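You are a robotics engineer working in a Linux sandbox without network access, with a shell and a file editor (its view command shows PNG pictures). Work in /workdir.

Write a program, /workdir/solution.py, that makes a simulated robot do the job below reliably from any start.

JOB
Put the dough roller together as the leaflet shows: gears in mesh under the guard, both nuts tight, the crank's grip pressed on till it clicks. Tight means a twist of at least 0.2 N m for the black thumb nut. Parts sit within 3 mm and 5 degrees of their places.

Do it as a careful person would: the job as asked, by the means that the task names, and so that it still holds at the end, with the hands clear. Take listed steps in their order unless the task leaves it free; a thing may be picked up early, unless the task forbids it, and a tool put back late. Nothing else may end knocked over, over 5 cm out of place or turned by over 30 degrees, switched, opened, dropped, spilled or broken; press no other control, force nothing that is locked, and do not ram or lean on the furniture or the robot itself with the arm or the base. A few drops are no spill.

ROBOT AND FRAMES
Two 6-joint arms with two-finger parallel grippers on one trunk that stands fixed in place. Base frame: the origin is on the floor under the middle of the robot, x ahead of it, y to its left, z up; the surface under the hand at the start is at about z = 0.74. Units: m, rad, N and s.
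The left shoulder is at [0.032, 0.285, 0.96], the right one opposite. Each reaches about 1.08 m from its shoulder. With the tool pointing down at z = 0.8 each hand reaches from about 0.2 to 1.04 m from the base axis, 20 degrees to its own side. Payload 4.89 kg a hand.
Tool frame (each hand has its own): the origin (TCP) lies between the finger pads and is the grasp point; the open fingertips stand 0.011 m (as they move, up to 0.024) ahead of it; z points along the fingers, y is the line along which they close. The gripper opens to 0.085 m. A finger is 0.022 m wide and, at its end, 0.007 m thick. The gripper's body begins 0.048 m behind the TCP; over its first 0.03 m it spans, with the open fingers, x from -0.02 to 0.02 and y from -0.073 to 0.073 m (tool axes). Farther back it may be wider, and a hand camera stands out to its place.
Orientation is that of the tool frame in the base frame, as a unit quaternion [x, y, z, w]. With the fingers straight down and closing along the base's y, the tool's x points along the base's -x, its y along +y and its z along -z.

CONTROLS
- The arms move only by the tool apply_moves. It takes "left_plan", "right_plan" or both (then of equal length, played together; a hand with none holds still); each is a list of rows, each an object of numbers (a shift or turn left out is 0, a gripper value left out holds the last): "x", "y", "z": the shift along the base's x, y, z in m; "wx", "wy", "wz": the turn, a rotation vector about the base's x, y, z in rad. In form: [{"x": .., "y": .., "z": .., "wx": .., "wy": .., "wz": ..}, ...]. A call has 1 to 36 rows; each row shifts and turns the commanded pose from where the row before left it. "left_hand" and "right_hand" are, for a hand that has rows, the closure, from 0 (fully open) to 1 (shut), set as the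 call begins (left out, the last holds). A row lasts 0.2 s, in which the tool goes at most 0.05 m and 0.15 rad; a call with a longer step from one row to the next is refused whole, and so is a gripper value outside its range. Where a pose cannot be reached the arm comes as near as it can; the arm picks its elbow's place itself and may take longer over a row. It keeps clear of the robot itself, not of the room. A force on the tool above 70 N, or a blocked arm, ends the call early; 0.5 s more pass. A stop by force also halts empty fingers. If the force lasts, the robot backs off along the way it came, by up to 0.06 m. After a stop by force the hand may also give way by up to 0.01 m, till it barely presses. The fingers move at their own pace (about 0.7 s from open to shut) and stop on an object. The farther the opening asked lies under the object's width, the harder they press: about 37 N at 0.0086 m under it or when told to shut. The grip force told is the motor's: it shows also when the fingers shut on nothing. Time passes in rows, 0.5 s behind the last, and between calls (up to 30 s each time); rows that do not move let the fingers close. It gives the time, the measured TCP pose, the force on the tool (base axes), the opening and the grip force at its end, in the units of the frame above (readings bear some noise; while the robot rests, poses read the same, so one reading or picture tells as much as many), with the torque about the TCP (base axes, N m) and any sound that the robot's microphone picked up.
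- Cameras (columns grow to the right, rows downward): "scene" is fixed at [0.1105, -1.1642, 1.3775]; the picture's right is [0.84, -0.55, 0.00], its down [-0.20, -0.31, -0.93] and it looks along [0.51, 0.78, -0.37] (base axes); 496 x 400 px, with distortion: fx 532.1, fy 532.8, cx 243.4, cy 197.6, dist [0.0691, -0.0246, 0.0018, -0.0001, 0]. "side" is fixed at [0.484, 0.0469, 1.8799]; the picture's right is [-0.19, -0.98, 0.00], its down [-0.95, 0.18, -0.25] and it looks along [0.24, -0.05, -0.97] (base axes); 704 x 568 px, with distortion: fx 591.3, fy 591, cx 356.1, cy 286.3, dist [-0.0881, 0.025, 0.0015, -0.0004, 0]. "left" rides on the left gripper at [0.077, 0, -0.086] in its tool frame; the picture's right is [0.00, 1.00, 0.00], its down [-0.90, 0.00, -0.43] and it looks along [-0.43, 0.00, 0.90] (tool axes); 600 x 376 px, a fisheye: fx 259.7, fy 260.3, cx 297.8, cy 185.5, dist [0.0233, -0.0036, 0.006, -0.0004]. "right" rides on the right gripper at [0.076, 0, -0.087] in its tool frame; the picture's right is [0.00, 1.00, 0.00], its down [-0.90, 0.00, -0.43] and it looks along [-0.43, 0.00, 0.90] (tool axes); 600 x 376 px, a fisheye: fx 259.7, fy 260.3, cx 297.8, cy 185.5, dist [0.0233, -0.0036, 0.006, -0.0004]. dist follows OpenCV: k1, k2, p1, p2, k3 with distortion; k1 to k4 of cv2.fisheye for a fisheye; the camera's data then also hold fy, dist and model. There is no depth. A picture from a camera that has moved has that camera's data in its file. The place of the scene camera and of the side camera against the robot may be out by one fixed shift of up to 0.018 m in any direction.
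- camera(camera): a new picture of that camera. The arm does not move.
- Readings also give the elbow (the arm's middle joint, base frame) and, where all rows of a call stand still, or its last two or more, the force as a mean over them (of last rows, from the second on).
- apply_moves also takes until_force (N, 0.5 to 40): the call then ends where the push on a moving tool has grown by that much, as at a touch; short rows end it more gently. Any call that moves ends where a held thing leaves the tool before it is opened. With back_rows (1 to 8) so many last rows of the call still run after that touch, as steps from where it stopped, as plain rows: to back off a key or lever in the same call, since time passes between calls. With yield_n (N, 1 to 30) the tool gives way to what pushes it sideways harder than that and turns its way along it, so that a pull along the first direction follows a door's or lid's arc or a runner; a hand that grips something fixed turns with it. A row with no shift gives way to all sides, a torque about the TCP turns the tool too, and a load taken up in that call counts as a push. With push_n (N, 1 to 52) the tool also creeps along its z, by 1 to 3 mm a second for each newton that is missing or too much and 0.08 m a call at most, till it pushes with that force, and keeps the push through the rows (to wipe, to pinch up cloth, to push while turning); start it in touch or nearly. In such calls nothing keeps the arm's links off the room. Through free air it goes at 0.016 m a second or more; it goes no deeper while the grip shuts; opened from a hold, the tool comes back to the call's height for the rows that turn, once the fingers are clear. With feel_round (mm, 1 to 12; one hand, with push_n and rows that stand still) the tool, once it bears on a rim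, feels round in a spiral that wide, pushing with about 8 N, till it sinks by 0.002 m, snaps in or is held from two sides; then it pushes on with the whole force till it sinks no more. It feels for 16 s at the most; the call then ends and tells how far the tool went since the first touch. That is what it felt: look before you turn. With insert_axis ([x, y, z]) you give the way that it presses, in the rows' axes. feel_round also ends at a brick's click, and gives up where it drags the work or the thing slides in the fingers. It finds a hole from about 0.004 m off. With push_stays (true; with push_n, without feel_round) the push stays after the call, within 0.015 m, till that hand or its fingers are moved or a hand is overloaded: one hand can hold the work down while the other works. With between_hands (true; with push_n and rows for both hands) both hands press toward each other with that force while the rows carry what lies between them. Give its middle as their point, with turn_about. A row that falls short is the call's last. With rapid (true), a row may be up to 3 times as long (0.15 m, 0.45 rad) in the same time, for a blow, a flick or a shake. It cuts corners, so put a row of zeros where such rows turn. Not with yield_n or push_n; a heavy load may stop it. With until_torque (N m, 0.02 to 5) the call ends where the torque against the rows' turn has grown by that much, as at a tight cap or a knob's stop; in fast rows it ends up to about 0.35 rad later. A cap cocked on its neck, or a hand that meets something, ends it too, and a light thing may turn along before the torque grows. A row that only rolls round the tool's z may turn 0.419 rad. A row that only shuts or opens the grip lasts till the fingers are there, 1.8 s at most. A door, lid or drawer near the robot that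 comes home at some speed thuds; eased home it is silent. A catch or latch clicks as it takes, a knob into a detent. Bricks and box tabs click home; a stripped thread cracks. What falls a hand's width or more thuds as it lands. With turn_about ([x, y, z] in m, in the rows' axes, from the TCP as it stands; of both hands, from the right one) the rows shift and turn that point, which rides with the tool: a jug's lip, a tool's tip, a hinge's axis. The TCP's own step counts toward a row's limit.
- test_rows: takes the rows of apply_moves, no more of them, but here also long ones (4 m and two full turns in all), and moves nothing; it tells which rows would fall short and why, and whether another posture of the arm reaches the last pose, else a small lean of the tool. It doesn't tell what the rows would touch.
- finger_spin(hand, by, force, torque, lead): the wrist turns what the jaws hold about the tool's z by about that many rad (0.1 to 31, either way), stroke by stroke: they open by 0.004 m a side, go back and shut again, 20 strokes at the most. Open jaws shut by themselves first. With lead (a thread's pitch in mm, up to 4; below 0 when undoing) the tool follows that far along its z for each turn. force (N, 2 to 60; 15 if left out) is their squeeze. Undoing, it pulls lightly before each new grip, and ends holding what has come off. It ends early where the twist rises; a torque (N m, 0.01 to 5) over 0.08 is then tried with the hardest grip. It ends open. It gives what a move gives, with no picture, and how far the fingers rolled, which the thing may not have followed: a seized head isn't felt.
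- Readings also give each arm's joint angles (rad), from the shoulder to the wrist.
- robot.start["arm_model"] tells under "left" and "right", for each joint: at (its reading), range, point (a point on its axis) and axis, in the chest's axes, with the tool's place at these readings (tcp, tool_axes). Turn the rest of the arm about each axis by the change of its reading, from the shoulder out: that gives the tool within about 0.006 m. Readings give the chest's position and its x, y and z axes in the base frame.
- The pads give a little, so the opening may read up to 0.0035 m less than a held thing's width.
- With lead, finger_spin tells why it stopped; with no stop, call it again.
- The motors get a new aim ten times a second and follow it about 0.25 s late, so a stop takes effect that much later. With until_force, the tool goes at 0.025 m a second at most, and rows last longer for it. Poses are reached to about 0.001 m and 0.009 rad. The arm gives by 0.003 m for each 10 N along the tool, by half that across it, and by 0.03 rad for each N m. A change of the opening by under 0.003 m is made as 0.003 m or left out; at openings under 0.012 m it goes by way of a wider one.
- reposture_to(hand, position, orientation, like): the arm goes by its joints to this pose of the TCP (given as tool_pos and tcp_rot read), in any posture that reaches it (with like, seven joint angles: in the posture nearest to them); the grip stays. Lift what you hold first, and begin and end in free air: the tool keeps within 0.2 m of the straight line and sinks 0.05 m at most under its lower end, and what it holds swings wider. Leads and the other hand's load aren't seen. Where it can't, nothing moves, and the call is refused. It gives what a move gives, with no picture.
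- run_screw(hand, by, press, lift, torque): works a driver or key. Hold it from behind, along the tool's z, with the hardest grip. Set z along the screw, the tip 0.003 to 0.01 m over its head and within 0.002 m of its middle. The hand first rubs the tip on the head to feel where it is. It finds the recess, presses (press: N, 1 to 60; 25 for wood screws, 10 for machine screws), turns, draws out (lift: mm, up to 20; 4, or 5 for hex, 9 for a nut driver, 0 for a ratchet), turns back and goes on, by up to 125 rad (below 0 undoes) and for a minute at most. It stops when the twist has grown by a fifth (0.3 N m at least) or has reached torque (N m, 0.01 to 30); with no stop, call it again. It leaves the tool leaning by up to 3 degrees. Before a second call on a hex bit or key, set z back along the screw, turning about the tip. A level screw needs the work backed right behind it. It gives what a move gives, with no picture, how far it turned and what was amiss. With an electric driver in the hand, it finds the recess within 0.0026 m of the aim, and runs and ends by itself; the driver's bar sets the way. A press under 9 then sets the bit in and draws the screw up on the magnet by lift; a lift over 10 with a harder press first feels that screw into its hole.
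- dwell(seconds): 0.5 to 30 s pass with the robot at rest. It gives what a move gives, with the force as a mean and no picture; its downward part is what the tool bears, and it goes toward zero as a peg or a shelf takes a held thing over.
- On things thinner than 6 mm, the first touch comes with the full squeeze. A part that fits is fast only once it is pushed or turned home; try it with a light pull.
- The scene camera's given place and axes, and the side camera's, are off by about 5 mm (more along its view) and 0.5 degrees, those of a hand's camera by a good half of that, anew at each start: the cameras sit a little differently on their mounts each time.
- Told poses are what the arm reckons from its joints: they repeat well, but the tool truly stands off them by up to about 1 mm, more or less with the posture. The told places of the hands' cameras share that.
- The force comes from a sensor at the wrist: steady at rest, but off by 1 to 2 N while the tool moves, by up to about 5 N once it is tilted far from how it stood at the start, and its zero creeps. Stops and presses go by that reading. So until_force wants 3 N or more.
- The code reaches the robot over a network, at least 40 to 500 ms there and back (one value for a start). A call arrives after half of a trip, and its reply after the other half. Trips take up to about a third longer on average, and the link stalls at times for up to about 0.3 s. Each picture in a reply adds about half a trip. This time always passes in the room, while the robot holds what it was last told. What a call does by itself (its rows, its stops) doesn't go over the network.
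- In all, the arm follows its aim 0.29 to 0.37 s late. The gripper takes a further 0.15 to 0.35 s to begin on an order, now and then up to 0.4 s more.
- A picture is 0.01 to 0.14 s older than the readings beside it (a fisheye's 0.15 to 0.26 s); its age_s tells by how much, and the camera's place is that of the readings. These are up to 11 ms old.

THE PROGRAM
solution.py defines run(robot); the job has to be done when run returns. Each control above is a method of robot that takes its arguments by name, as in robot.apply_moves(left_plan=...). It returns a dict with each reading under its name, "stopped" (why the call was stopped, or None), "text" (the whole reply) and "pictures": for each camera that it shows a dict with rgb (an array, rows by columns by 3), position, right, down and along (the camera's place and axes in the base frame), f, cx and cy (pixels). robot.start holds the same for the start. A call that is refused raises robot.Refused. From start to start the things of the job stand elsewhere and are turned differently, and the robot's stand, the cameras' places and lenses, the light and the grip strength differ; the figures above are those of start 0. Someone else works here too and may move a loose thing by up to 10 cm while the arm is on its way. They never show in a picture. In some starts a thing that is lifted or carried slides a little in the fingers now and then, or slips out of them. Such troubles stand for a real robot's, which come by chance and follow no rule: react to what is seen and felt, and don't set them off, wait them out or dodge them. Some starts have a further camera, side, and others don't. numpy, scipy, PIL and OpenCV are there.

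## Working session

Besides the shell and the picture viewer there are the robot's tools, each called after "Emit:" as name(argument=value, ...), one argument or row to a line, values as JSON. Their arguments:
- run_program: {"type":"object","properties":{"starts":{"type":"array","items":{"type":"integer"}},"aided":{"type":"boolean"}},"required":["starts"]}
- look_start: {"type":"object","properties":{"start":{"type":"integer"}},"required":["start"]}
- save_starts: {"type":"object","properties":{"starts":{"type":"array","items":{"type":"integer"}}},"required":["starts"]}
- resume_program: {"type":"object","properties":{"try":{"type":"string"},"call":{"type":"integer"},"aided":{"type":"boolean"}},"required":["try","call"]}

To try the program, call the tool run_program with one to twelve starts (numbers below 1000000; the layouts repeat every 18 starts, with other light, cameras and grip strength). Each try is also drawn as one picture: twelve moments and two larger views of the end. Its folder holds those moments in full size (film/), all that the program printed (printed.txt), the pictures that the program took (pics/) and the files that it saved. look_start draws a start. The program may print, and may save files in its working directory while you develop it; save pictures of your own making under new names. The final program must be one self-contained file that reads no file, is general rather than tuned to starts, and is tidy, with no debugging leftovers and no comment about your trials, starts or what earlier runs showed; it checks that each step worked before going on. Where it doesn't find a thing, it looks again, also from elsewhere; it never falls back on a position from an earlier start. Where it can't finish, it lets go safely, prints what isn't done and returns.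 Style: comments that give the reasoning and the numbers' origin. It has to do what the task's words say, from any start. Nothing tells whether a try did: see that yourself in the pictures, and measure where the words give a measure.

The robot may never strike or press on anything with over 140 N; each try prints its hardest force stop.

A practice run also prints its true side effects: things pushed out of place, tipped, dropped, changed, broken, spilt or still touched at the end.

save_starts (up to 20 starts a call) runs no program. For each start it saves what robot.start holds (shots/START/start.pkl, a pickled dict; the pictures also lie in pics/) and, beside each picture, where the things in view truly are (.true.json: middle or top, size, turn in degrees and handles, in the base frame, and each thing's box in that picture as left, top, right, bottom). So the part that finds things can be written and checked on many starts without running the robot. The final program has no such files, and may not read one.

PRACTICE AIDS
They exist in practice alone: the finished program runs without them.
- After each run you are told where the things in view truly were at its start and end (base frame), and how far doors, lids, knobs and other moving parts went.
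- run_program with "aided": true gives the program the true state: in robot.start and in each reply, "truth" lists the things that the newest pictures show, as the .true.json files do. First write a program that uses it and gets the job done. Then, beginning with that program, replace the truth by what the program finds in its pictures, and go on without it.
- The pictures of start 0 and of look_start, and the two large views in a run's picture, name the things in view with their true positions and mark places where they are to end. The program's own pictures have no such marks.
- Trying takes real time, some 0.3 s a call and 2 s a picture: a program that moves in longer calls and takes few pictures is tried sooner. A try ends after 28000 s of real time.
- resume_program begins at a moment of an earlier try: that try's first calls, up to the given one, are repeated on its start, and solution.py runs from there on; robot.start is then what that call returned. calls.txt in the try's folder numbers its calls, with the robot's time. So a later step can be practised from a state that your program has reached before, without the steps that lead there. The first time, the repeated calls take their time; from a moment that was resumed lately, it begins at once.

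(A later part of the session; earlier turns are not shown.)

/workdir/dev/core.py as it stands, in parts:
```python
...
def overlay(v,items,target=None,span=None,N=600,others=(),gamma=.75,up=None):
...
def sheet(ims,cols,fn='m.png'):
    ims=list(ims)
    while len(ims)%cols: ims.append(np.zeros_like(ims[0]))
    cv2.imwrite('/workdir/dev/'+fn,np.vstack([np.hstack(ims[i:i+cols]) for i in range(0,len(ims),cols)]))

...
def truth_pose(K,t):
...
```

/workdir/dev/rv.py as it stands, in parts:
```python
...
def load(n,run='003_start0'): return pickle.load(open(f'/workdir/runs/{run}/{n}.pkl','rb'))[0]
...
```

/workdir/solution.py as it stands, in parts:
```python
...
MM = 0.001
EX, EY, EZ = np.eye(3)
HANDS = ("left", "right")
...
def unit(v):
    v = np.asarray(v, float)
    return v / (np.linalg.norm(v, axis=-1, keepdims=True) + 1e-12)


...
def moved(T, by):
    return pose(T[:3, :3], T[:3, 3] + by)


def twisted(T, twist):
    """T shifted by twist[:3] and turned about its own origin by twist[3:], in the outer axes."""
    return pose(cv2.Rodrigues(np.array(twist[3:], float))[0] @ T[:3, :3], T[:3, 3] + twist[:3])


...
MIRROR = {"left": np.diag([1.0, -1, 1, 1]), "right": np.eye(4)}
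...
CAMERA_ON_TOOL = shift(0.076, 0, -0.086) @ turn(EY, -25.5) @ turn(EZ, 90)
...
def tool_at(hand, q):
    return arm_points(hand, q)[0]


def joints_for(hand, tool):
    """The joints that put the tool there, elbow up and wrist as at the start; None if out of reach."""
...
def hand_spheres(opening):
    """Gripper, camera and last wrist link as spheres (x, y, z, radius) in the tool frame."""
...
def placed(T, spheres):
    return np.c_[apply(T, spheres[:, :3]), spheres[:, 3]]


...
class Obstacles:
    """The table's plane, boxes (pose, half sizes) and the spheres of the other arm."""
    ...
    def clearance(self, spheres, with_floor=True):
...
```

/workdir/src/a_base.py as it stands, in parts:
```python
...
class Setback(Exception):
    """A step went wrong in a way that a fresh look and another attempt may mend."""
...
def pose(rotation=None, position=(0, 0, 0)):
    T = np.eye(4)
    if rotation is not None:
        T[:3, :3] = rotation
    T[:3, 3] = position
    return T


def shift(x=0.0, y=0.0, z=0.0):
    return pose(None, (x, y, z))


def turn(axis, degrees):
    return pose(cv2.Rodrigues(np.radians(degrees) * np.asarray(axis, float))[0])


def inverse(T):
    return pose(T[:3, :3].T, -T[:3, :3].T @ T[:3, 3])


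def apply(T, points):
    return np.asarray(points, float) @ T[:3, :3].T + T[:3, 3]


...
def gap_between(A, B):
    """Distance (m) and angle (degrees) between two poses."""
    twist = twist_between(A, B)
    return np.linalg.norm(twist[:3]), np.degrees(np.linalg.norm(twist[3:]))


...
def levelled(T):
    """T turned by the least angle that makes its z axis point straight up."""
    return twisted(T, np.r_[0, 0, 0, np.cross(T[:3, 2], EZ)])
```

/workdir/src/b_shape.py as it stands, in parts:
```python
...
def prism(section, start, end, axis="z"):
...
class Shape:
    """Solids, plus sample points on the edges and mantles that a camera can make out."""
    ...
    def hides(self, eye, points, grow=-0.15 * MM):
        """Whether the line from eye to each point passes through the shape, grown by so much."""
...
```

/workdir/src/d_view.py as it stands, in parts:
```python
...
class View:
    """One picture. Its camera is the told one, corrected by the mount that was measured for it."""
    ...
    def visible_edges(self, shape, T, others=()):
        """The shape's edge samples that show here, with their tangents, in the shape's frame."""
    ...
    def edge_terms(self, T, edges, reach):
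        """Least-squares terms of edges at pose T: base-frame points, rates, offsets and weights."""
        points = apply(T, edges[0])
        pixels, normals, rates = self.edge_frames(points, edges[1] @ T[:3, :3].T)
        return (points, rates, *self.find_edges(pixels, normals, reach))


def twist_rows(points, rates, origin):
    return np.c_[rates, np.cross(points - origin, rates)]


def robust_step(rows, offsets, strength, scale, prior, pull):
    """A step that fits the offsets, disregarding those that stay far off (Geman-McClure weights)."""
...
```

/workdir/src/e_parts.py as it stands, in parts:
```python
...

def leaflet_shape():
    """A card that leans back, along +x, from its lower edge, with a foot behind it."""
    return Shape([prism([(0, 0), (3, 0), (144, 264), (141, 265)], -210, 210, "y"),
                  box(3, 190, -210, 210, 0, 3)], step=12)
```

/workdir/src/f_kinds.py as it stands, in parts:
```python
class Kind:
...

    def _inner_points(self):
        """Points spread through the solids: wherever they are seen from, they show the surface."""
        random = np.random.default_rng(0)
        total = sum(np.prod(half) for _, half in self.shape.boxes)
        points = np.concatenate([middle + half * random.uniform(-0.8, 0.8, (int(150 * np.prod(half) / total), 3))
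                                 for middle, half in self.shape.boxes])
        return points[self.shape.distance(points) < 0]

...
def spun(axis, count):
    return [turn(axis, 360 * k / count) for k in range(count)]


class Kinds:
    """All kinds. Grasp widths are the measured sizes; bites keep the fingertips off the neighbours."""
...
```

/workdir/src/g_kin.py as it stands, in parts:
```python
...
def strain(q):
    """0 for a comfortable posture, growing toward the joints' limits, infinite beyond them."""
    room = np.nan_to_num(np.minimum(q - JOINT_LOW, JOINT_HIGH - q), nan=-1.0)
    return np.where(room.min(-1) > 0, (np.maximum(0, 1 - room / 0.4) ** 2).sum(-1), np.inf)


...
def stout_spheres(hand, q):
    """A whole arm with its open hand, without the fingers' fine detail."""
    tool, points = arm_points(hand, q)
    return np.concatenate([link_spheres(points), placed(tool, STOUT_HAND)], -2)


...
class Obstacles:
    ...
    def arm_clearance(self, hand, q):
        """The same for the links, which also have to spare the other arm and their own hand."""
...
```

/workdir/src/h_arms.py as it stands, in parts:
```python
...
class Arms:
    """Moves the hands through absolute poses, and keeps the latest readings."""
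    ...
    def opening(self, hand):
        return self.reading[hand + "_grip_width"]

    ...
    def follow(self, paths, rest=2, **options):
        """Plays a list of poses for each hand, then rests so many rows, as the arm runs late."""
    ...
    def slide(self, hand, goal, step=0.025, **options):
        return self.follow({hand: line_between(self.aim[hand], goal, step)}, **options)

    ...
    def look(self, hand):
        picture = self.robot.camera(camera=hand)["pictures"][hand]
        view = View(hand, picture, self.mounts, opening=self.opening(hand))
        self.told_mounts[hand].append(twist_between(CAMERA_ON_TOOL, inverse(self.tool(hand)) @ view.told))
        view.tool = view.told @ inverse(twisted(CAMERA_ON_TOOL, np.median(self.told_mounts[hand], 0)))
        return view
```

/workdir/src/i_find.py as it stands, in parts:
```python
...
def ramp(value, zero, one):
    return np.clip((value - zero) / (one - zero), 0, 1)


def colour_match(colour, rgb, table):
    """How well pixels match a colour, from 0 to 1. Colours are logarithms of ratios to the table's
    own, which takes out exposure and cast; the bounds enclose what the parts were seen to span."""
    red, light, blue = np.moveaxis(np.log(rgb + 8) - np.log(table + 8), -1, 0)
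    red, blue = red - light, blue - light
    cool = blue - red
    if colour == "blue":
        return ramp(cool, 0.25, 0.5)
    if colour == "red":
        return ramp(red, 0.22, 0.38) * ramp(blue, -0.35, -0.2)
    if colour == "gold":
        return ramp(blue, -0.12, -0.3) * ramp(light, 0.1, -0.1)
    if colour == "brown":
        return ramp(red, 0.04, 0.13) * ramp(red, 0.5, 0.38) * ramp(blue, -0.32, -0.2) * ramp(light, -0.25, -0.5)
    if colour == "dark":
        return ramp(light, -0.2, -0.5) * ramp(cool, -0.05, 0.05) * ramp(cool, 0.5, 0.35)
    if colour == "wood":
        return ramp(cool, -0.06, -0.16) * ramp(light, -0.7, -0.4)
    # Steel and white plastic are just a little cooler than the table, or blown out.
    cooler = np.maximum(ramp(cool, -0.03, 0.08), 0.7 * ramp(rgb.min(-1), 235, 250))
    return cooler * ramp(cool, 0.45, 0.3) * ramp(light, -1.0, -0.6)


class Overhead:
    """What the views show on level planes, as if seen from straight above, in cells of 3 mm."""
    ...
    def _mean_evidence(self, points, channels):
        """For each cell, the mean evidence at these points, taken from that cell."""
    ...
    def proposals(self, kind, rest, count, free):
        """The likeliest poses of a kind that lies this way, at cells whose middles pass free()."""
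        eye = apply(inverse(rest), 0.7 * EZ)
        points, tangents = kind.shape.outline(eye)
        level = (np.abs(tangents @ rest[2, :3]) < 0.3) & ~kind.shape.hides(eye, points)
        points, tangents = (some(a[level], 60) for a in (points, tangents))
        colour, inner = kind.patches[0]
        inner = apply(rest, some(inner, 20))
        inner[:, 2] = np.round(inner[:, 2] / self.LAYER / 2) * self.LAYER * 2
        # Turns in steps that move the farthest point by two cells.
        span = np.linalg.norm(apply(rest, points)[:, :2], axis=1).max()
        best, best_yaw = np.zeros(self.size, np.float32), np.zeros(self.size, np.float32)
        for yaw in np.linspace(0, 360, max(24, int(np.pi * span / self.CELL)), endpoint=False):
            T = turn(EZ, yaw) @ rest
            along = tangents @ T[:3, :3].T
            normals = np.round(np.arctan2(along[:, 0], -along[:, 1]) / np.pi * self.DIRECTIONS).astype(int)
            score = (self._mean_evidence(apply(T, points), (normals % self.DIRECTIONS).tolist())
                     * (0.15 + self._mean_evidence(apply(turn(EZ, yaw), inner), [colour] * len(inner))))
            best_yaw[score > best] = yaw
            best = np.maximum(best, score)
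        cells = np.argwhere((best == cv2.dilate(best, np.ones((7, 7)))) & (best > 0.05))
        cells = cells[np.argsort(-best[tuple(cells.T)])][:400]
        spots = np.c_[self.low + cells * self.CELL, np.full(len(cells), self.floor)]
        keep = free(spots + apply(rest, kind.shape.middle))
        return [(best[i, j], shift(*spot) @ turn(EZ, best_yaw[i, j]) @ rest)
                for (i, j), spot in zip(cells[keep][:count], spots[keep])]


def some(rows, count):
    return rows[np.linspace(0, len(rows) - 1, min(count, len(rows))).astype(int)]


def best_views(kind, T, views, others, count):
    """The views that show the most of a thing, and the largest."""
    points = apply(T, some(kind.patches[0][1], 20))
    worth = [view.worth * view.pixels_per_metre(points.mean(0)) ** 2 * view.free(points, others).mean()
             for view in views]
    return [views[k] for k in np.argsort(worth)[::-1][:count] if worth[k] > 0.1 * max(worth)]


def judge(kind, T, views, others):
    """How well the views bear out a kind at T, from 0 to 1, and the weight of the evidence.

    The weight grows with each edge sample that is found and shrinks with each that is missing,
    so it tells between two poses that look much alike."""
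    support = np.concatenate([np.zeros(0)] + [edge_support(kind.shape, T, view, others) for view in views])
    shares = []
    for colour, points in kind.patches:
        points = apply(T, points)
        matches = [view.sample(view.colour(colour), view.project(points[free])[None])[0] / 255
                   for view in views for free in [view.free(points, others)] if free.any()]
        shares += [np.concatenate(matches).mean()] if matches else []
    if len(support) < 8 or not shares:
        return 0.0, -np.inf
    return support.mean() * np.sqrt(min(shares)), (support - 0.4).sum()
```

```bash
cd /workdir && python3 - <<'E'
s=open('/workdir/src/e_parts.py').read()
a=s.index('def leaflet_shape')
s=s[:a]+'''def leaflet_shape():
    """A card that leans back along +x on a foot. It is cut into strips, so that boxes fit it closely."""
    def strip(low, high):
        return prism([(z * 0.525 + x, z) for x, z in ((0, low), (3, low), (3, high), (0, high))], -210, 210, "y")
    return Shape([strip(33 * k, 33 * k + 33) for k in range(8)] + [box(3, 190, -210, 210, 0, 3)], step=12)
'''
open('/workdir/src/e_parts.py','w').write(s)
s=open('/workdir/src/i_find.py').read()
s=s.replace('''    if colour == "wood":''','''    if colour == "table":
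        return ramp(np.abs(cool), 0.11, 0.05) * ramp(light, -0.5, -0.3)
    if colour == "wood":''')
s=s.replace('''        cells = np.argwhere((best''','''        # Likenesses in the leaflet's print or on the next table have none of our table round them.
        around = (span + 0.02) * np.array([T[:3, 0] for T in spun(EZ, 16)])
        best *= 0.3 + 0.7 * ramp(self._mean_evidence(around, ["table"] * 16), 0.1, 0.45)
        cells = np.argwhere((best''')
s+='''

def flipped(kind, T):
    """The other ways in which a thing could lie in the same box."""
    middle = shift(*kind.shape.middle)
    for axis in np.eye(3):
        flip = middle @ turn(axis, 180) @ inverse(middle)
        if not kind.alike(flip, np.eye(4)):
            for S, rest in itertools.product(kind.turns, kind.rests):
                # The turn from the resting pose has to be one about the vertical, or nearly.
                tip = T @ flip @ S @ inverse(rest)
                if tip[2, 2] > np.cos(np.radians(12)):
                    x, y, _ = apply(T, kind.shape.middle)
                    yield pose(levelled(tip)[:3, :3], (x, y, kind.footing(T))) @ rest
                    break


def refine(kind, T, views, others, off, free_height=False):
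    """Fits a thing that lies within off (mm) of T, also the other ways round. Returns the best
    pose, its quality and by how much evidence it leads."""
    give = (off, off, *((2, 2, 2) if free_height else (0.2, 0.1, 0.1)), 8)
    reaches = [reach for reach in (12, 8, 5, 3) if reach <= off] + [2, 1]
    T = fit(kind.shape, T, views, others, give, reaches)
    rivals = [T] + [fit(kind.shape, U, views, others, give, reaches[-3:]) for U in flipped(kind, T)]
    qualities, weights = np.array([judge(kind, U, views, others) for U in rivals]).T
    first, second = np.argsort(np.r_[weights, -np.inf])[::-1][:2]
    first = min(first, len(rivals) - 1)
    lead = [weights[first] - w for U, w in zip(rivals, weights) if not kind.alike(U, rivals[first])]
    return rivals[first], qualities[first], min(lead, default=np.inf)
'''
s=s.replace("""    first, second = np.argsort(np.r_[weights, -np.inf])[::-1][:2]
    first = min(first, len(rivals) - 1)
""","""    first = weights.argmax()
""").replace("return 0.0, -np.inf","return 0.0, -1e3")
open('/workdir/src/i_find.py','w').write(s)
s=open('/workdir/src/f_kinds.py').read()
s=s.replace('''    def _inner_points(self):''','''    def footing(self, T):
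        """The height of the surface that the thing would rest on at T."""
        return apply(T, self.shape.corners)[:, 2].min()

    def nearest_turn(self, T, like):
        """T under the symmetry that brings it nearest to the other pose."""
        poses = T @ self.turns
        return poses[np.einsum("nij,ij->n", poses[:, :3, :3], like[:3, :3]).argmax()]

    def alike(self, A, B):
        distance, angle = gap_between(self.nearest_turn(A, B), B)
        return distance < 6 * MM and angle < 20

    def _inner_points(self):''')
open('/workdir/src/f_kinds.py','w').write(s)
E
cat > dev/det.py <<'E'
exec(open('/workdir/dev/core.py').read())
import time,sys
K=Kinds();ims=[]
for s in map(int,sys.argv[1:]):
    log,tr=pickle.load(open(f'runs/005_start{s}/log.pkl','rb'))
    M={h:np.eye(4) for h in HANDS}
    vs=[View(h,p,M,T,o) for h,tag,p,T,o in log]
    items=[x for x in (truth_pose(K,t) for t in tr) if x[0]]
    t0=time.time();O=Overhead(vs,.74,(.15,-.75),(1.15,.85));print('start',s)
    found=[]
    for k,n in [(K.frame,1),(K.leaflet,1),(K.guard,1),(K.plate,1),(K.top,2),(K.table,2),(K.bronze,2),(K.grip,1),(K.nut,2),(K.keeper,2),(K.crank,1),(K.rack,1),(K.board,1)]:
        t=time.time();oth=[(a.shape,b) for a,b in found]
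        def free(p):
            ok=np.ones(len(p),bool)
            if k not in(K.rack,K.board):
                for sh,T in oth: ok&=sh.distance(apply(inverse(T),p))>.008
            return ok
        P=[p for r in ([k.first_rest]+(k.rests[1:3] if k is K.guard else [])) for p in O.proposals(k,r,n+2,free)]
        P=sorted(P,key=lambda p:-p[0])[:n+2]
        R=[]
        for sc,T in P:
            bv=best_views(k,T,vs,oth,4)
            R.append((*refine(k,T,bv,oth,8),sc))
        R.sort(key=lambda r:-r[1]*r[3]);out=[]
        for T,q,lead,sc in R:
            ds=[(np.linalg.norm(apply(T,k.shape.middle)-apply(b,k.shape.middle)),b) for a,b in items if a is k or (k is K.top and a is K.drive)]
            d,b=min(ds,key=lambda x:x[0]) if ds else (1,T)
            out.append(f'{q:.2f}/{sc:.2f}/{min(lead,999):.0f}'+(f'*({d*1e3:.0f},{gap_between(k.nearest_turn(T,b),b)[1]:.0f})' if d<.02 else ''))
        found+=[(k,r[0]) for r in R[:n]]
        print(f'  {k.name:14s} {time.time()-t:.1f}s',*out)
    print(time.time()-t0)
    L=found[1][1]
    for v in best_views(K.leaflet,L,vs,[],2): ims.append(overlay(v,[(K.leaflet.shape,L)],N=450,span=.6,gamma=1.5))
sheet(ims,4)
E
python3 dev/det.py 0 3 5 7
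```

```text
start 0
  frame          2.8s 0.55/0.63/999*(4,1) 0.41/0.45/999 0.14/0.26/91
  leaflet        1.6s 0.43/0.44/124 0.33/0.46/29 0.31/0.45/15
  guard          1.3s 0.62/1.01/115*(8,1) 0.16/0.44/100 0.12/0.33/19
  top plate      0.4s 0.67/0.93/999*(7,0) 0.18/0.44/999 0.00/0.46/999
  top roller     1.3s 0.42/0.65/96*(6,0) 0.40/0.68/159*(5,0) 0.00/0.65/6*(14,179) 0.00/0.63/57*(13,173)
  dough table    1.3s 0.53/0.83/412*(5,1) 0.43/0.66/328*(6,1) 0.29/0.54/10 0.20/0.52/37
  bronze block   1.3s 0.38/0.59/49*(7,1) 0.31/0.45/54*(3,1) 0.09/0.19/55 0.03/0.12/38
  crank grip     0.6s 0.55/0.84/42*(5,171) 0.27/0.44/0 0.23/0.46/5
  thumb nut      0.6s 0.58/0.81/40*(4,180) 0.58/0.71/56*(3,180) 0.27/0.55/46 0.23/0.58/37
  keeper         0.5s 0.39/0.64/999*(7,0) 0.42/0.58/999*(7,1) 0.19/0.55/999 0.18/0.50/999
  crank          0.6s 0.57/0.76/287*(5,1) 0.26/0.59/8 0.25/0.59/36
  rollers' rack  0.9s 0.21/0.23/0 0.17/0.25/3 0.13/0.24/2
  plate's board  1.0s 0.46/0.27/41*(7,1) 0.38/0.29/10 0.13/0.29/16
14.18175983428955
start 3
  frame          2.7s 0.64/0.67/999*(3,0) 0.46/0.54/908 0.11/0.25/29
  leaflet        1.7s 0.29/0.65/63 0.25/0.69/45 0.25/0.66/64
  guard          1.6s 0.75/0.94/80*(4,1) 0.18/0.23/8 0.17/0.23/11
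  top plate      0.5s 0.81/0.95/999*(3,0) 0.49/0.57/999 0.30/0.60/999
  top roller     1.5s 0.21/0.61/13*(14,2) 0.00/0.71/15*(18,179) 0.00/0.68/33 0.00/0.64/17*(19,177)
  dough table    0.9s 0.66/0.96/546*(3,0) 0.59/0.80/601*(4,1) 0.43/0.57/24 0.41/0.57/3
  bronze block   0.7s 0.48/0.66/81*(3,0) 0.46/0.61/101*(3,0) 0.15/0.22/16 0.12/0.21/6
  crank grip     0.5s 0.51/0.93/36*(3,171) 0.20/0.27/8 0.14/0.27/7
  thumb nut      0.6s 0.57/0.92/22*(4,4) 0.54/0.85/20*(6,180) 0.25/0.60/35 0.21/0.65/42
  keeper         0.3s 0.54/0.74/999*(3,0) 0.51/0.78/999*(3,0) 0.28/0.44/999 0.06/0.41/999
  crank          0.5s 0.51/0.69/247*(4,1) 0.26/0.63/42 0.24/0.58/9
  rollers' rack  0.9s 0.20/0.32/1 0.19/0.33/5 0.18/0.31/0
  plate's board  0.9s 0.58/0.33/61 0.46/0.35/27 0.12/0.35/5
13.271727323532104
start 5
  frame          2.4s 0.54/0.67/999*(4,1) 0.43/0.48/970 0.08/0.25/62
  leaflet        1.6s 0.49/0.62/197 0.33/0.60/120 0.24/0.57/100
  guard          1.3s 0.65/0.89/16*(4,1) 0.65/0.78/13*(4,1) 0.38/0.36/0
  top plate      0.5s 0.59/0.74/999*(4,0) 0.21/0.43/999 0.20/0.43/999
  top roller     1.4s 0.37/0.69/125*(2,0) 0.33/0.67/74*(4,1) 0.00/0.71/33 0.00/0.67/26
  dough table    0.9s 0.25/0.51/33 0.19/0.51/1 0.17/0.50/95 0.08/0.53/9
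  bronze block   0.8s 0.32/0.66/4*(6,180) 0.34/0.57/63*(5,1) 0.11/0.22/41 0.08/0.24/10
  crank grip     0.6s 0.59/0.91/50*(3,171) 0.20/0.30/3 0.14/0.31/7
  thumb nut      0.7s 0.59/0.85/58*(4,180) 0.56/0.85/1*(4,2) 0.26/0.66/26 0.22/0.69/6
  keeper         0.3s 0.37/0.80/999*(4,1) 0.40/0.74/999*(5,2) 0.07/0.41/999 0.05/0.40/999
  crank          0.5s 0.48/0.71/209*(4,0) 0.27/0.64/12 0.25/0.64/21
  rollers' rack  0.8s 0.14/0.26/0 0.12/0.23/1 0.09/0.26/2
  plate's board  1.1s 0.19/0.27/39 0.05/0.27/33 0.05/0.25/23
12.849004030227661
start 7
  frame          2.6s 0.54/0.62/999*(2,1) 0.42/0.46/999 0.17/0.21/308
  leaflet        1.6s 0.44/0.56/152 0.26/0.51/86 0.17/0.52/14
  guard          1.4s 0.76/0.78/36*(4,0) 0.26/0.27/155 0.25/0.20/18
  top plate      0.5s 0.65/0.91/999*(4,0) 0.35/0.46/999 0.25/0.46/999
  top roller     1.3s 0.34/0.79/122*(3,1) 0.35/0.75/70*(2,0) 0.07/0.71/19 0.00/0.68/69
  dough table    1.0s 0.56/0.60/474*(5,0) 0.53/0.50/389*(5,1) 0.27/0.52/58 0.27/0.50/15
  bronze block   0.7s 0.45/0.65/50*(1,1) 0.41/0.62/49*(5,1) 0.12/0.24/15 0.08/0.22/33
  crank grip     0.5s 0.46/1.00/22*(3,171) 0.33/0.45/14 0.26/0.37/16
  thumb nut      0.5s 0.69/0.91/77*(1,6) 0.51/0.96/23*(1,180) 0.25/0.51/49 0.18/0.45/9
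  keeper         0.3s 0.49/0.66/999*(4,0) 0.43/0.61/999*(4,0) 0.20/0.45/999 0.06/0.47/999
  crank          0.6s 0.24/0.64/3 0.23/0.65/3 0.23/0.63/0
  rollers' rack  0.8s 0.28/0.27/1 0.25/0.25/0 0.17/0.24/1
  plate's board  0.9s 0.41/0.28/48 0.06/0.25/31 0.06/0.25/1
12.754542589187622
```

View /workdir/dev/m.png

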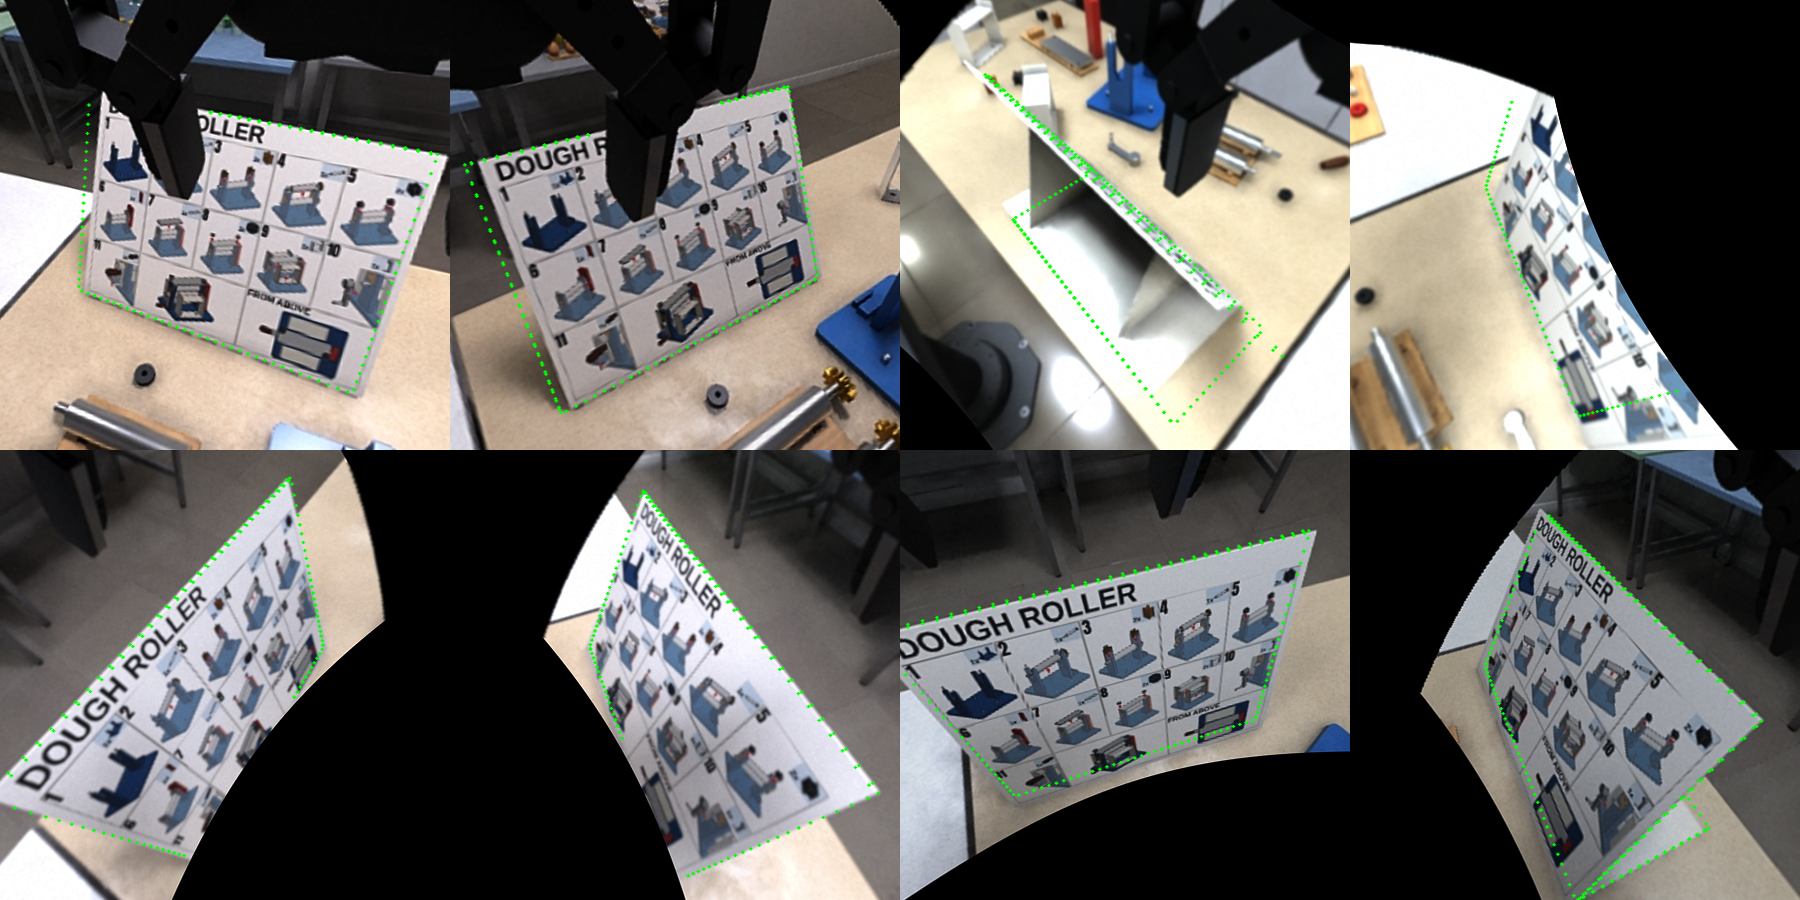

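```bash
cd /workdir && python3 - <<'E'
s=open('/workdir/src/i_find.py').read()
old=s[s.index("        colour, inner = kind.patches[0]\n"):s.index("        # Turns in steps")]
s=s.replace(old,'''        patches = [(colour, apply(rest, some(inner, 20))) for colour, inner in kind.patches]
        for _, inner in patches:
            inner[:, 2] = np.round(inner[:, 2] / self.LAYER / 2) * self.LAYER * 2
''')
old=s[s.index("            score = (self._mean_evidence(apply(T, points)"):s.index("            best_yaw[score > best] = yaw")]
s=s.replace(old,'''            score = self._mean_evidence(apply(T, points), (normals % self.DIRECTIONS).tolist())
            for colour, inner in patches:
                score *= 0.15 + self._mean_evidence(apply(turn(EZ, yaw), inner), [colour] * len(inner))
''')
old=s[s.index("def flipped"):]
s=s.replace(old,'''def flipped(kind, T, rests):
    """The other ways in which a thing could lie in the same box, of those that are allowed."""
    middle = shift(*kind.shape.middle)
    for axis in np.eye(3):
        flip = middle @ turn(axis, 180) @ inverse(middle)
        if not kind.alike(flip, np.eye(4)):
            for S, rest in itertools.product(kind.turns, rests):
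                # The turn from the resting pose has to be one about the vertical, or nearly.
                tip = T @ flip @ S @ inverse(rest)
                if tip[2, 2] > np.cos(np.radians(12)):
                    x, y, _ = apply(T, kind.shape.middle)
                    yield pose(levelled(tip)[:3, :3], (x, y, kind.footing(T) - kind.footing(rest))) @ rest
                    break


def refine(kind, T, views, others, off, rests=(), free_height=False):
    """Fits a thing that lies within off (mm) of T, also the other ways round that rests allow.
    Returns the best pose, its quality and by how much evidence it leads."""
    give = (off, off, *((2, 2, 2) if free_height else (0.2, 0.1, 0.1)), 8)
    reaches = [reach for reach in (12, 8, 5, 3) if reach <= off] + [2, 1]
    T = fit(kind.shape, T, views, others, give, reaches)
    rivals = [T] + [fit(kind.shape, U, views, others, give, reaches[-3:]) for U in flipped(kind, T, rests)]
    qualities, weights = np.array([judge(kind, U, views, others) for U in rivals]).T
    first = weights.argmax()
    lead = [weights[first] - w for U, w in zip(rivals, weights) if not kind.alike(U, rivals[first])]
    return rivals[first], qualities[first], min(lead, default=np.inf)


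def calibrate(shape, T, views, others, mounts):
    """Fits the frame's pose and both cameras' mounts to many views of it; returns the pose.

    Each view may also be off by itself a little, as the told tool pose is by up to 1 mm."""
    sizes = [(8, 8, 2, 0.2, 0.2, 3)] + [(4, 4, 4, 0.3, 0.3, 0.3)] * 2 + [(0.4, 0.4, 0.4, 0.04, 0.04, 0.04)] * len(views)
    prior = (1.5 / (np.array(sizes) * np.repeat([MM, np.pi / 180], 3))).ravel() ** 2
    total = np.zeros(len(prior))
    for count, reach in enumerate((9, 7, 5, 4, 3, 2, 2, 2)):
        if count % 3 == 0:
            edges = [view.visible_edges(shape, T, others) for view in views]
        blocks = []
        for k, (view, samples) in enumerate(zip(views, edges)):
            if len(samples[0]):
                points, rates, offsets, strength = view.edge_terms(T, samples, reach)
                rows = np.zeros((len(points), len(sizes), 6))
                rows[:, 0] = twist_rows(points, rates, T[:3, 3])
                rows[:, 1 + HANDS.index(view.name)] = rows[:, 3 + k] = \\
                    -twist_rows(points, rates, view.camera[:3, 3]) @ np.kron(np.eye(2), view.camera[:3, :3])
                blocks.append(np.c_[rows.reshape(len(points), -1), offsets, strength])
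        terms = np.concatenate(blocks)
        step, _ = robust_step(terms[:, :-2], *terms[:, -2:].T, max(0.5, reach / 3), prior, -total)
        total += step
        frame_step, *steps = step.reshape(-1, 6)
        T = twisted(T, frame_step)
        for hand, twist in zip(HANDS, steps):
            mounts[hand] = mounts[hand] @ twisted(np.eye(4), twist)
        for view, twist in zip(views, steps[2:]):
            view.slack = view.slack @ twisted(np.eye(4), twist)
    return T
''')
open('/workdir/src/i_find.py','w').write(s)
E
cat > src/j_world.py <<'E'


# ---------------------------------------------------------------------------------------------
# What is where
# ---------------------------------------------------------------------------------------------

class Thing:
    def __init__(self, kind, T, quality=1.0):
        self.kind, self.pose, self.quality = kind, T, quality
        # Its pose in the frame's axes, once it has been fitted.
        self.seat = None

    @property
    def middle(self):
        return apply(self.pose, self.kind.shape.middle)


class World:
    """The things on the table, as last seen."""

    # The robot's description gives the table's height; the calibration makes it exact.
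    NOMINAL_FLOOR = 0.74
    # All that the arms can reach of the table, from (x, y) to (x, y).
    AREA = (0.15, -0.8), (1.15, 0.85)

    def __init__(self):
        self.kinds, self.things, self.floor = Kinds(), [], self.NOMINAL_FLOOR
        # Until the leaflet, the tallest thing, is found, it may be anywhere.
        self.unseen = [(Shape([box(250, 1300, -1000, 1000, 0, 275)], step=500), shift(z=self.floor))]

    def all(self, kind):
        return [thing for thing in self.things if thing.kind is kind]

    def one(self, kind):
        return self.all(kind)[0]

    @property
    def frame(self):
        return self.one(self.kinds.frame)

    def items(self, *without):
        return [(thing.kind.shape, thing.pose) for thing in self.things if thing not in without]

    def move_frame(self, T):
        self.frame.pose = T
        for thing in self.things:
            if thing.seat is not None:
                thing.pose = T @ thing.seat

    def search(self, kind, overhead, rests, count, without=(), hints=()):
        """Things of this kind that are not yet known, as the views show them, the best first."""
        others = self.items(*without)
        solid = [(thing.kind.shape, inverse(thing.pose)) for thing in self.things if thing not in without]

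        def free(points):
            gaps = [shape.distance(apply(back, points)) for shape, back in solid]
            return np.min(gaps + [np.ones(len(points))], 0) > 0.6 * np.ptp(kind.shape.corners, axis=0).min() / 2

        proposals = [found for rest in rests for found in overhead.proposals(kind, rest, count, free)]
        proposals = sorted(proposals, key=lambda found: -found[0])[:count] + [(1.0, T) for T in hints]
        ranked = []
        for score, T in proposals:
            views = best_views(kind, T, overhead.views, others, 5)
            T, quality, _ = refine(kind, T, views, others, 12 if kind.shape.radius > 0.2 else 8, rests)
            ranked.append((quality * np.sqrt(score), Thing(kind, T, quality)))
        things = []
        for _, thing in sorted(ranked, key=lambda pair: -pair[0]):
            if all(np.linalg.norm(thing.middle - better.middle) > 0.02 for better in things):
                things.append(thing)
        return things
E
cat > src/k_mover.py <<'E'


# ---------------------------------------------------------------------------------------------
# Getting about
# ---------------------------------------------------------------------------------------------

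def raised(q, angle):
    """The posture with the shoulder drawn back and the tool's direction kept."""
    return q - angle * np.array([0, 1, 0, 1, 0, 0])


def joint_line(hand, a, b, step, swing):
    """Postures after a up to b, so close that the tool goes at most step (m) and swing (rad)."""
    count = 4
    while True:
        postures = np.linspace(a, b, count + 1)
        tools = tool_at(hand, postures)
        steps = np.linalg.norm(np.diff(tools[:, :3, 3], axis=0), axis=1)
        cosines = (np.einsum("nij,nij->n", tools[1:, :3, :3], tools[:-1, :3, :3]) - 1) / 2
        excess = max(steps.max() / step, np.arccos(min(1, cosines.min())) / swing)
        if excess <= 1:
            return postures[1:]
        count = int(count * excess) + 1


@functools.lru_cache
def viewpoints(distance, elevations):
    """Tool poses whose camera sees the origin 12 degrees above the picture's middle, past the fingers."""
    return np.array([turn(EZ, azimuth) @ turn(EY, 90 + elevation) @ shift(z=-distance) @ turn(EZ, roll)
                     @ turn(EX, -12) @ inverse(CAMERA_ON_TOOL) for elevation in elevations
                     for azimuth in range(0, 360, 30) for roll in range(0, 360, 30)])


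class Mover:
    """Takes the arms from pose to pose without touching anything."""

    # Long ways are gone this high over the table: above the guard, the tallest loose part,
    # in case somebody has put it elsewhere.
    TRAVEL_HEIGHT = 0.16
    MARGIN = 0.012
    PARKED = shift(0.3, -0.62, 1.2) @ DOWN

    def __init__(self, arms, world):
        self.arms, self.world = arms, world
        # For each hand, None or the thing that it holds and that thing's pose in the tool frame.
        self.loads = {hand: None for hand in HANDS}
        self.parked = joints_for("right", self.PARKED)

    def obstacles(self, hand, *without, other_at=None):
        """What this hand has to spare; the other arm counts where it is, or at the joints given."""
        held = [load[0] for load in self.loads.values() if load]
        other = OTHER[hand]
        other_arm = stout_spheres(other, self.arms.joints(other) if other_at is None else other_at)
        return Obstacles(self.world.floor, self.world.items(*held, *without) + self.world.unseen, other_arm)

    def _spheres(self, hand):
        spheres = hand_spheres(self.arms.opening(hand))
        if self.loads[hand]:
            thing, in_hand = self.loads[hand]
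            spheres = np.r_[spheres, placed(in_hand, thing.kind.spheres)]
        return spheres

    def route(self, hand, goal):
        """Postures to pass through on the way to the joints goal, with the goal as the last."""
        start, spheres, obstacles = self.arms.joints(hand), self._spheres(hand), self.obstacles(hand)
        ceiling = self.world.floor + self.TRAVEL_HEIGHT

        def room(postures):
            return min(obstacles.clearance(placed(tool_at(hand, postures), spheres)),
                       obstacles.arm_clearance(hand, postures))

        def lowest(postures):
            return placed(tool_at(hand, postures), spheres)[..., 2].min() - 0.004

        def clear(a, b):
            # Near an end that is itself close to something, it is enough not to come closer.
            margin = min([self.MARGIN] + [0.8 * room(end) for end in (a, b) if end is start or end is goal])
            postures = joint_line(hand, a, b, 0.015, 0.1)
            return all(room(part) > margin for part in np.array_split(postures, len(postures) // 8 + 1))

        def aloft(q):
            return raised(q, next((angle for angle in np.arange(0, 0.9, 0.03) if lowest(raised(q, angle)) > ceiling), 0.9))

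        distance, angle = gap_between(tool_at(hand, start), tool_at(hand, goal))
        if (distance < 0.06 and angle < 30 or lowest(np.linspace(start, goal, 12)) > ceiling) and clear(start, goal):
            return [goal]
        random = np.random.default_rng(0)
        tops = aloft(start), aloft(goal)
        for attempt in range(150):
            # First simply higher and higher, then with ever wider detours.
            spread = max(0, attempt - 5) / 150 * np.array([0.6, 0.6, 0.9, 0.9, 0.9, 1.5])
            vias = [raised(top, 0.08 * (attempt % 6)) + spread * random.normal(size=6) for top in tops]
            if np.isfinite(strain(np.array(vias))).all() and lowest(np.linspace(*vias, 12)) > ceiling - 0.01:
                if clear(start, vias[0]) and clear(vias[1], goal) and clear(*vias):
                    return [*vias, goal]
        raise Setback("there is no free way for the arm")

    def go(self, hand, goal, alone=True):
        """Brings the tool to goal; the other arm makes room first, unless it is wanted where it is."""
        if alone:
            self.park(OTHER[hand])
        joints = joints_for(hand, goal)
        if not np.isfinite(strain(joints)):
            raise Setback("a pose is out of reach")
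        # Rows stay under the robot's limits of 0.05 m and 0.15 rad; loads are carried more slowly.
        step = 0.035 if self.loads[hand] else 0.047
        path, last = [], self.arms.joints(hand)
        for posture in self.route(hand, joints):
            if np.abs(posture - last).max() > 1e-3:
                path += list(tool_at(hand, joint_line(hand, last, posture, step, 0.135)))
                path.append(path[-1])
            last = posture
        stopped = self.arms.follow({hand: path + [goal]}, rest=1)
        if stopped:
            raise Setback(stopped)

    def park(self, hand):
        if np.abs(self.arms.joints(hand) - self.parked).max() > 0.05:
            self.go(hand, tool_at(hand, self.parked), alone=False)

    def look_at(self, target, distance, elevations, hands=HANDS, unlike=(), through=(), alone=True):
        """A picture of a point from that far, if possible from other sides than the views in unlike.
        The things in through may stand in the line of sight."""
        tools = moved(viewpoints(distance, elevations), target)
        cameras = tools @ CAMERA_ON_TOOL
        costs, postures = [], []
        for hand in hands:
            postures.append(joints_for(hand, tools))
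            cost = strain(postures[-1]) + 0.15 * np.nan_to_num(np.abs(postures[-1] - self.arms.joints(hand))).sum(1)
            for view in unlike:
                same_side = unit(cameras[:, :3, 3] - target) @ unit(view.camera[:3, 3] - target)
                same_roll = cameras[:, :3, 0] @ view.camera[:3, 0]
                cost += 3 * np.exp(4 * (same_side - 1)) + 1.5 * np.exp(1.5 * (same_roll - 1))
            costs.append(cost + 1.5 * (1 + tools[:, 2, 2]))
        blockers = [(shape, inverse(T)) for shape, T in self.world.items(*through)]
        obstacles = [self.obstacles(hand, other_at=self.parked if alone else None) for hand in hands]
        for k, n in zip(*np.unravel_index(np.argsort(costs, axis=None), np.shape(costs))):
            if not np.isfinite(costs[k][n]):
                break
            hand, spheres = hands[k], placed(tools[n], self._spheres(hands[k]))
            if (spheres[:, 2].min() > self.world.floor + self.TRAVEL_HEIGHT
                    and min(obstacles[k].clearance(spheres), obstacles[k].arm_clearance(hand, postures[k][n])) > 0.03
                    and not any(shape.hides(apply(back, cameras[n, :3, 3]), apply(back, [target]), 0.005)[0]
                                for shape, back in blockers)):
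                self.go(hand, tools[n], alone)
                return self.arms.look(hand)
        if distance > 0.5:
            raise Setback("no camera can be brought to look there")
        return self.look_at(target, distance + 0.06, elevations, hands, unlike, through, alone)
E
cat > dev/exp2.py <<'E'
import pickle,time
def run(robot):
    t0=time.process_time();arms=Arms(robot);W=World();mv=Mover(arms,W);K=W.kinds;views=[];raw=[]
    cam=robot.camera
    class R:
        Refused=robot.Refused
        def __getattr__(s,n): return getattr(robot,n)
        def camera(s,**k): r=cam(**k);raw.append(r['pictures'][k['camera']]);return r
    arms.robot=R()
    for h in HANDS:
        for x,y,lean,roll in[(.42,.42,0,0),(.62,.46,0,-70),(.78,.38,15,-130),(.78,.1,15,140),(.62,.12,0,60),(.42,.1,0,0)]:
            T=MIRROR[h]@shift(x,-y,1.12)@turn(EY,-lean)@turn(EZ,-roll)@DOWN@MIRROR[h]
            mv.go(h,T);views.append(arms.look(h))
    O=Overhead(views,W.floor,*W.AREA)
    for k,n in[(K.frame,2),(K.leaflet,8)]: W.things+=W.search(k,O,[k.first_rest],n)[:1]
    W.unseen=[]
    for h in HANDS[::-1]:
        own=[]
        for i in range(6): own.append(mv.look_at(W.frame.middle,.33,(40,60,80),(h,),own,[W.frame]))
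        views+=own
    pickle.dump(([(v.name,p,v.tool,v.opening) for v,p in zip(views,raw)],robot.start['truth'],[t.pose for t in W.things]),open('log.pkl','wb'))
    print(round(time.process_time()-t0),[round(t.quality,2) for t in W.things])
E
cat > dev/build.sh <<'E'
#!/bin/sh
cd /workdir; cat src/*.py "$@" > solution.py
E
chmod +x dev/build.sh; dev/build.sh dev/exp2.py; python3 - <<'E'
exec(open('/workdir/dev/core.py').read())
for h in HANDS:
    for x,y,lean,roll in[(.42,.42,0,0),(.62,.46,0,-70),(.78,.38,15,-130),(.78,.1,15,140),(.62,.12,0,60),(.42,.1,0,0)]:
        T=MIRROR[h]@shift(x,-y,1.12)@turn(EY,-lean)@turn(EZ,-roll)@DOWN@MIRROR[h];C=T@CAMERA_ON_TOOL
        print(h,joints_for(h,T),C[:3,3]+C[:3,2]*(C[2,3]-.74)/-C[2,2])
print([[round(pickle.load(open(f'shots/{s}/start.pkl','rb'))[h+'_tool_pos'][2],2) for h in HANDS] for s in range(18)])
E
```

```text
left [-0.38 -0.38  1.93  1.55  1.57 -0.38] [0.57 0.42 0.74]
left [-0.31  0.13  1.49  1.62  1.57 -1.53] [0.67 0.32 0.74]
left [-0.14  0.38  1.26  1.9   1.53 -2.41] [0.79 0.27 0.74]
left [0.27 0.57 0.97 1.79 1.64 2.7 ] [0.77 0.19 0.74]
left [0.28 0.31 1.27 1.58 1.57 1.33] [0.69 0.25 0.74]
left [ 0.44 -0.07  1.69  1.63  1.57  0.44] [0.57 0.1  0.74]
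right [-0.38 -0.38  1.93  1.55  1.57 -0.38] [ 0.57 -0.42  0.74]
right [-0.31  0.13  1.49  1.62  1.57 -1.53] [ 0.67 -0.32  0.74]
right [-0.14  0.38  1.26  1.9   1.53 -2.41] [ 0.79 -0.27  0.74]
right [0.27 0.57 0.97 1.79 1.64 2.7 ] [ 0.77 -0.19  0.74]
right [0.28 0.31 1.27 1.58 1.57 1.33] [ 0.69 -0.25  0.74]
right [ 0.44 -0.07  1.69  1.63  1.57  0.44] [ 0.57 -0.1   0.74]
[[1.08, 1.08], [1.1, 1.1], [1.04, 1.05], [1.01, 1.03], [1.06, 1.07], [1.11, 1.1], [1.01, 1.0], [1.08, 1.01], [1.08, 1.1], [1.08, 1.02], [1.1, 1.02], [1.06, 1.07], [1.01, 1.0], [1.05, 1.03], [1.08, 1.11], [1.01, 1.0], [1.08, 1.02], [1.04, 1.07]]
```

```bash
cd /workdir && python3 - <<'E'
s=open('/workdir/dev/exp2.py').read()
s=s.replace("    for h in HANDS:\n        for x,y","    for h in HANDS: arms.slide(h,moved(arms.aim[h],(0,0,max(0,1.12-arms.aim[h][2,3]))),.04)\n    for h in HANDS:\n        for x,y")
open('/workdir/dev/exp2.py','w').write(s)
E
dev/build.sh dev/exp2.py
```

```text
(no output)
```

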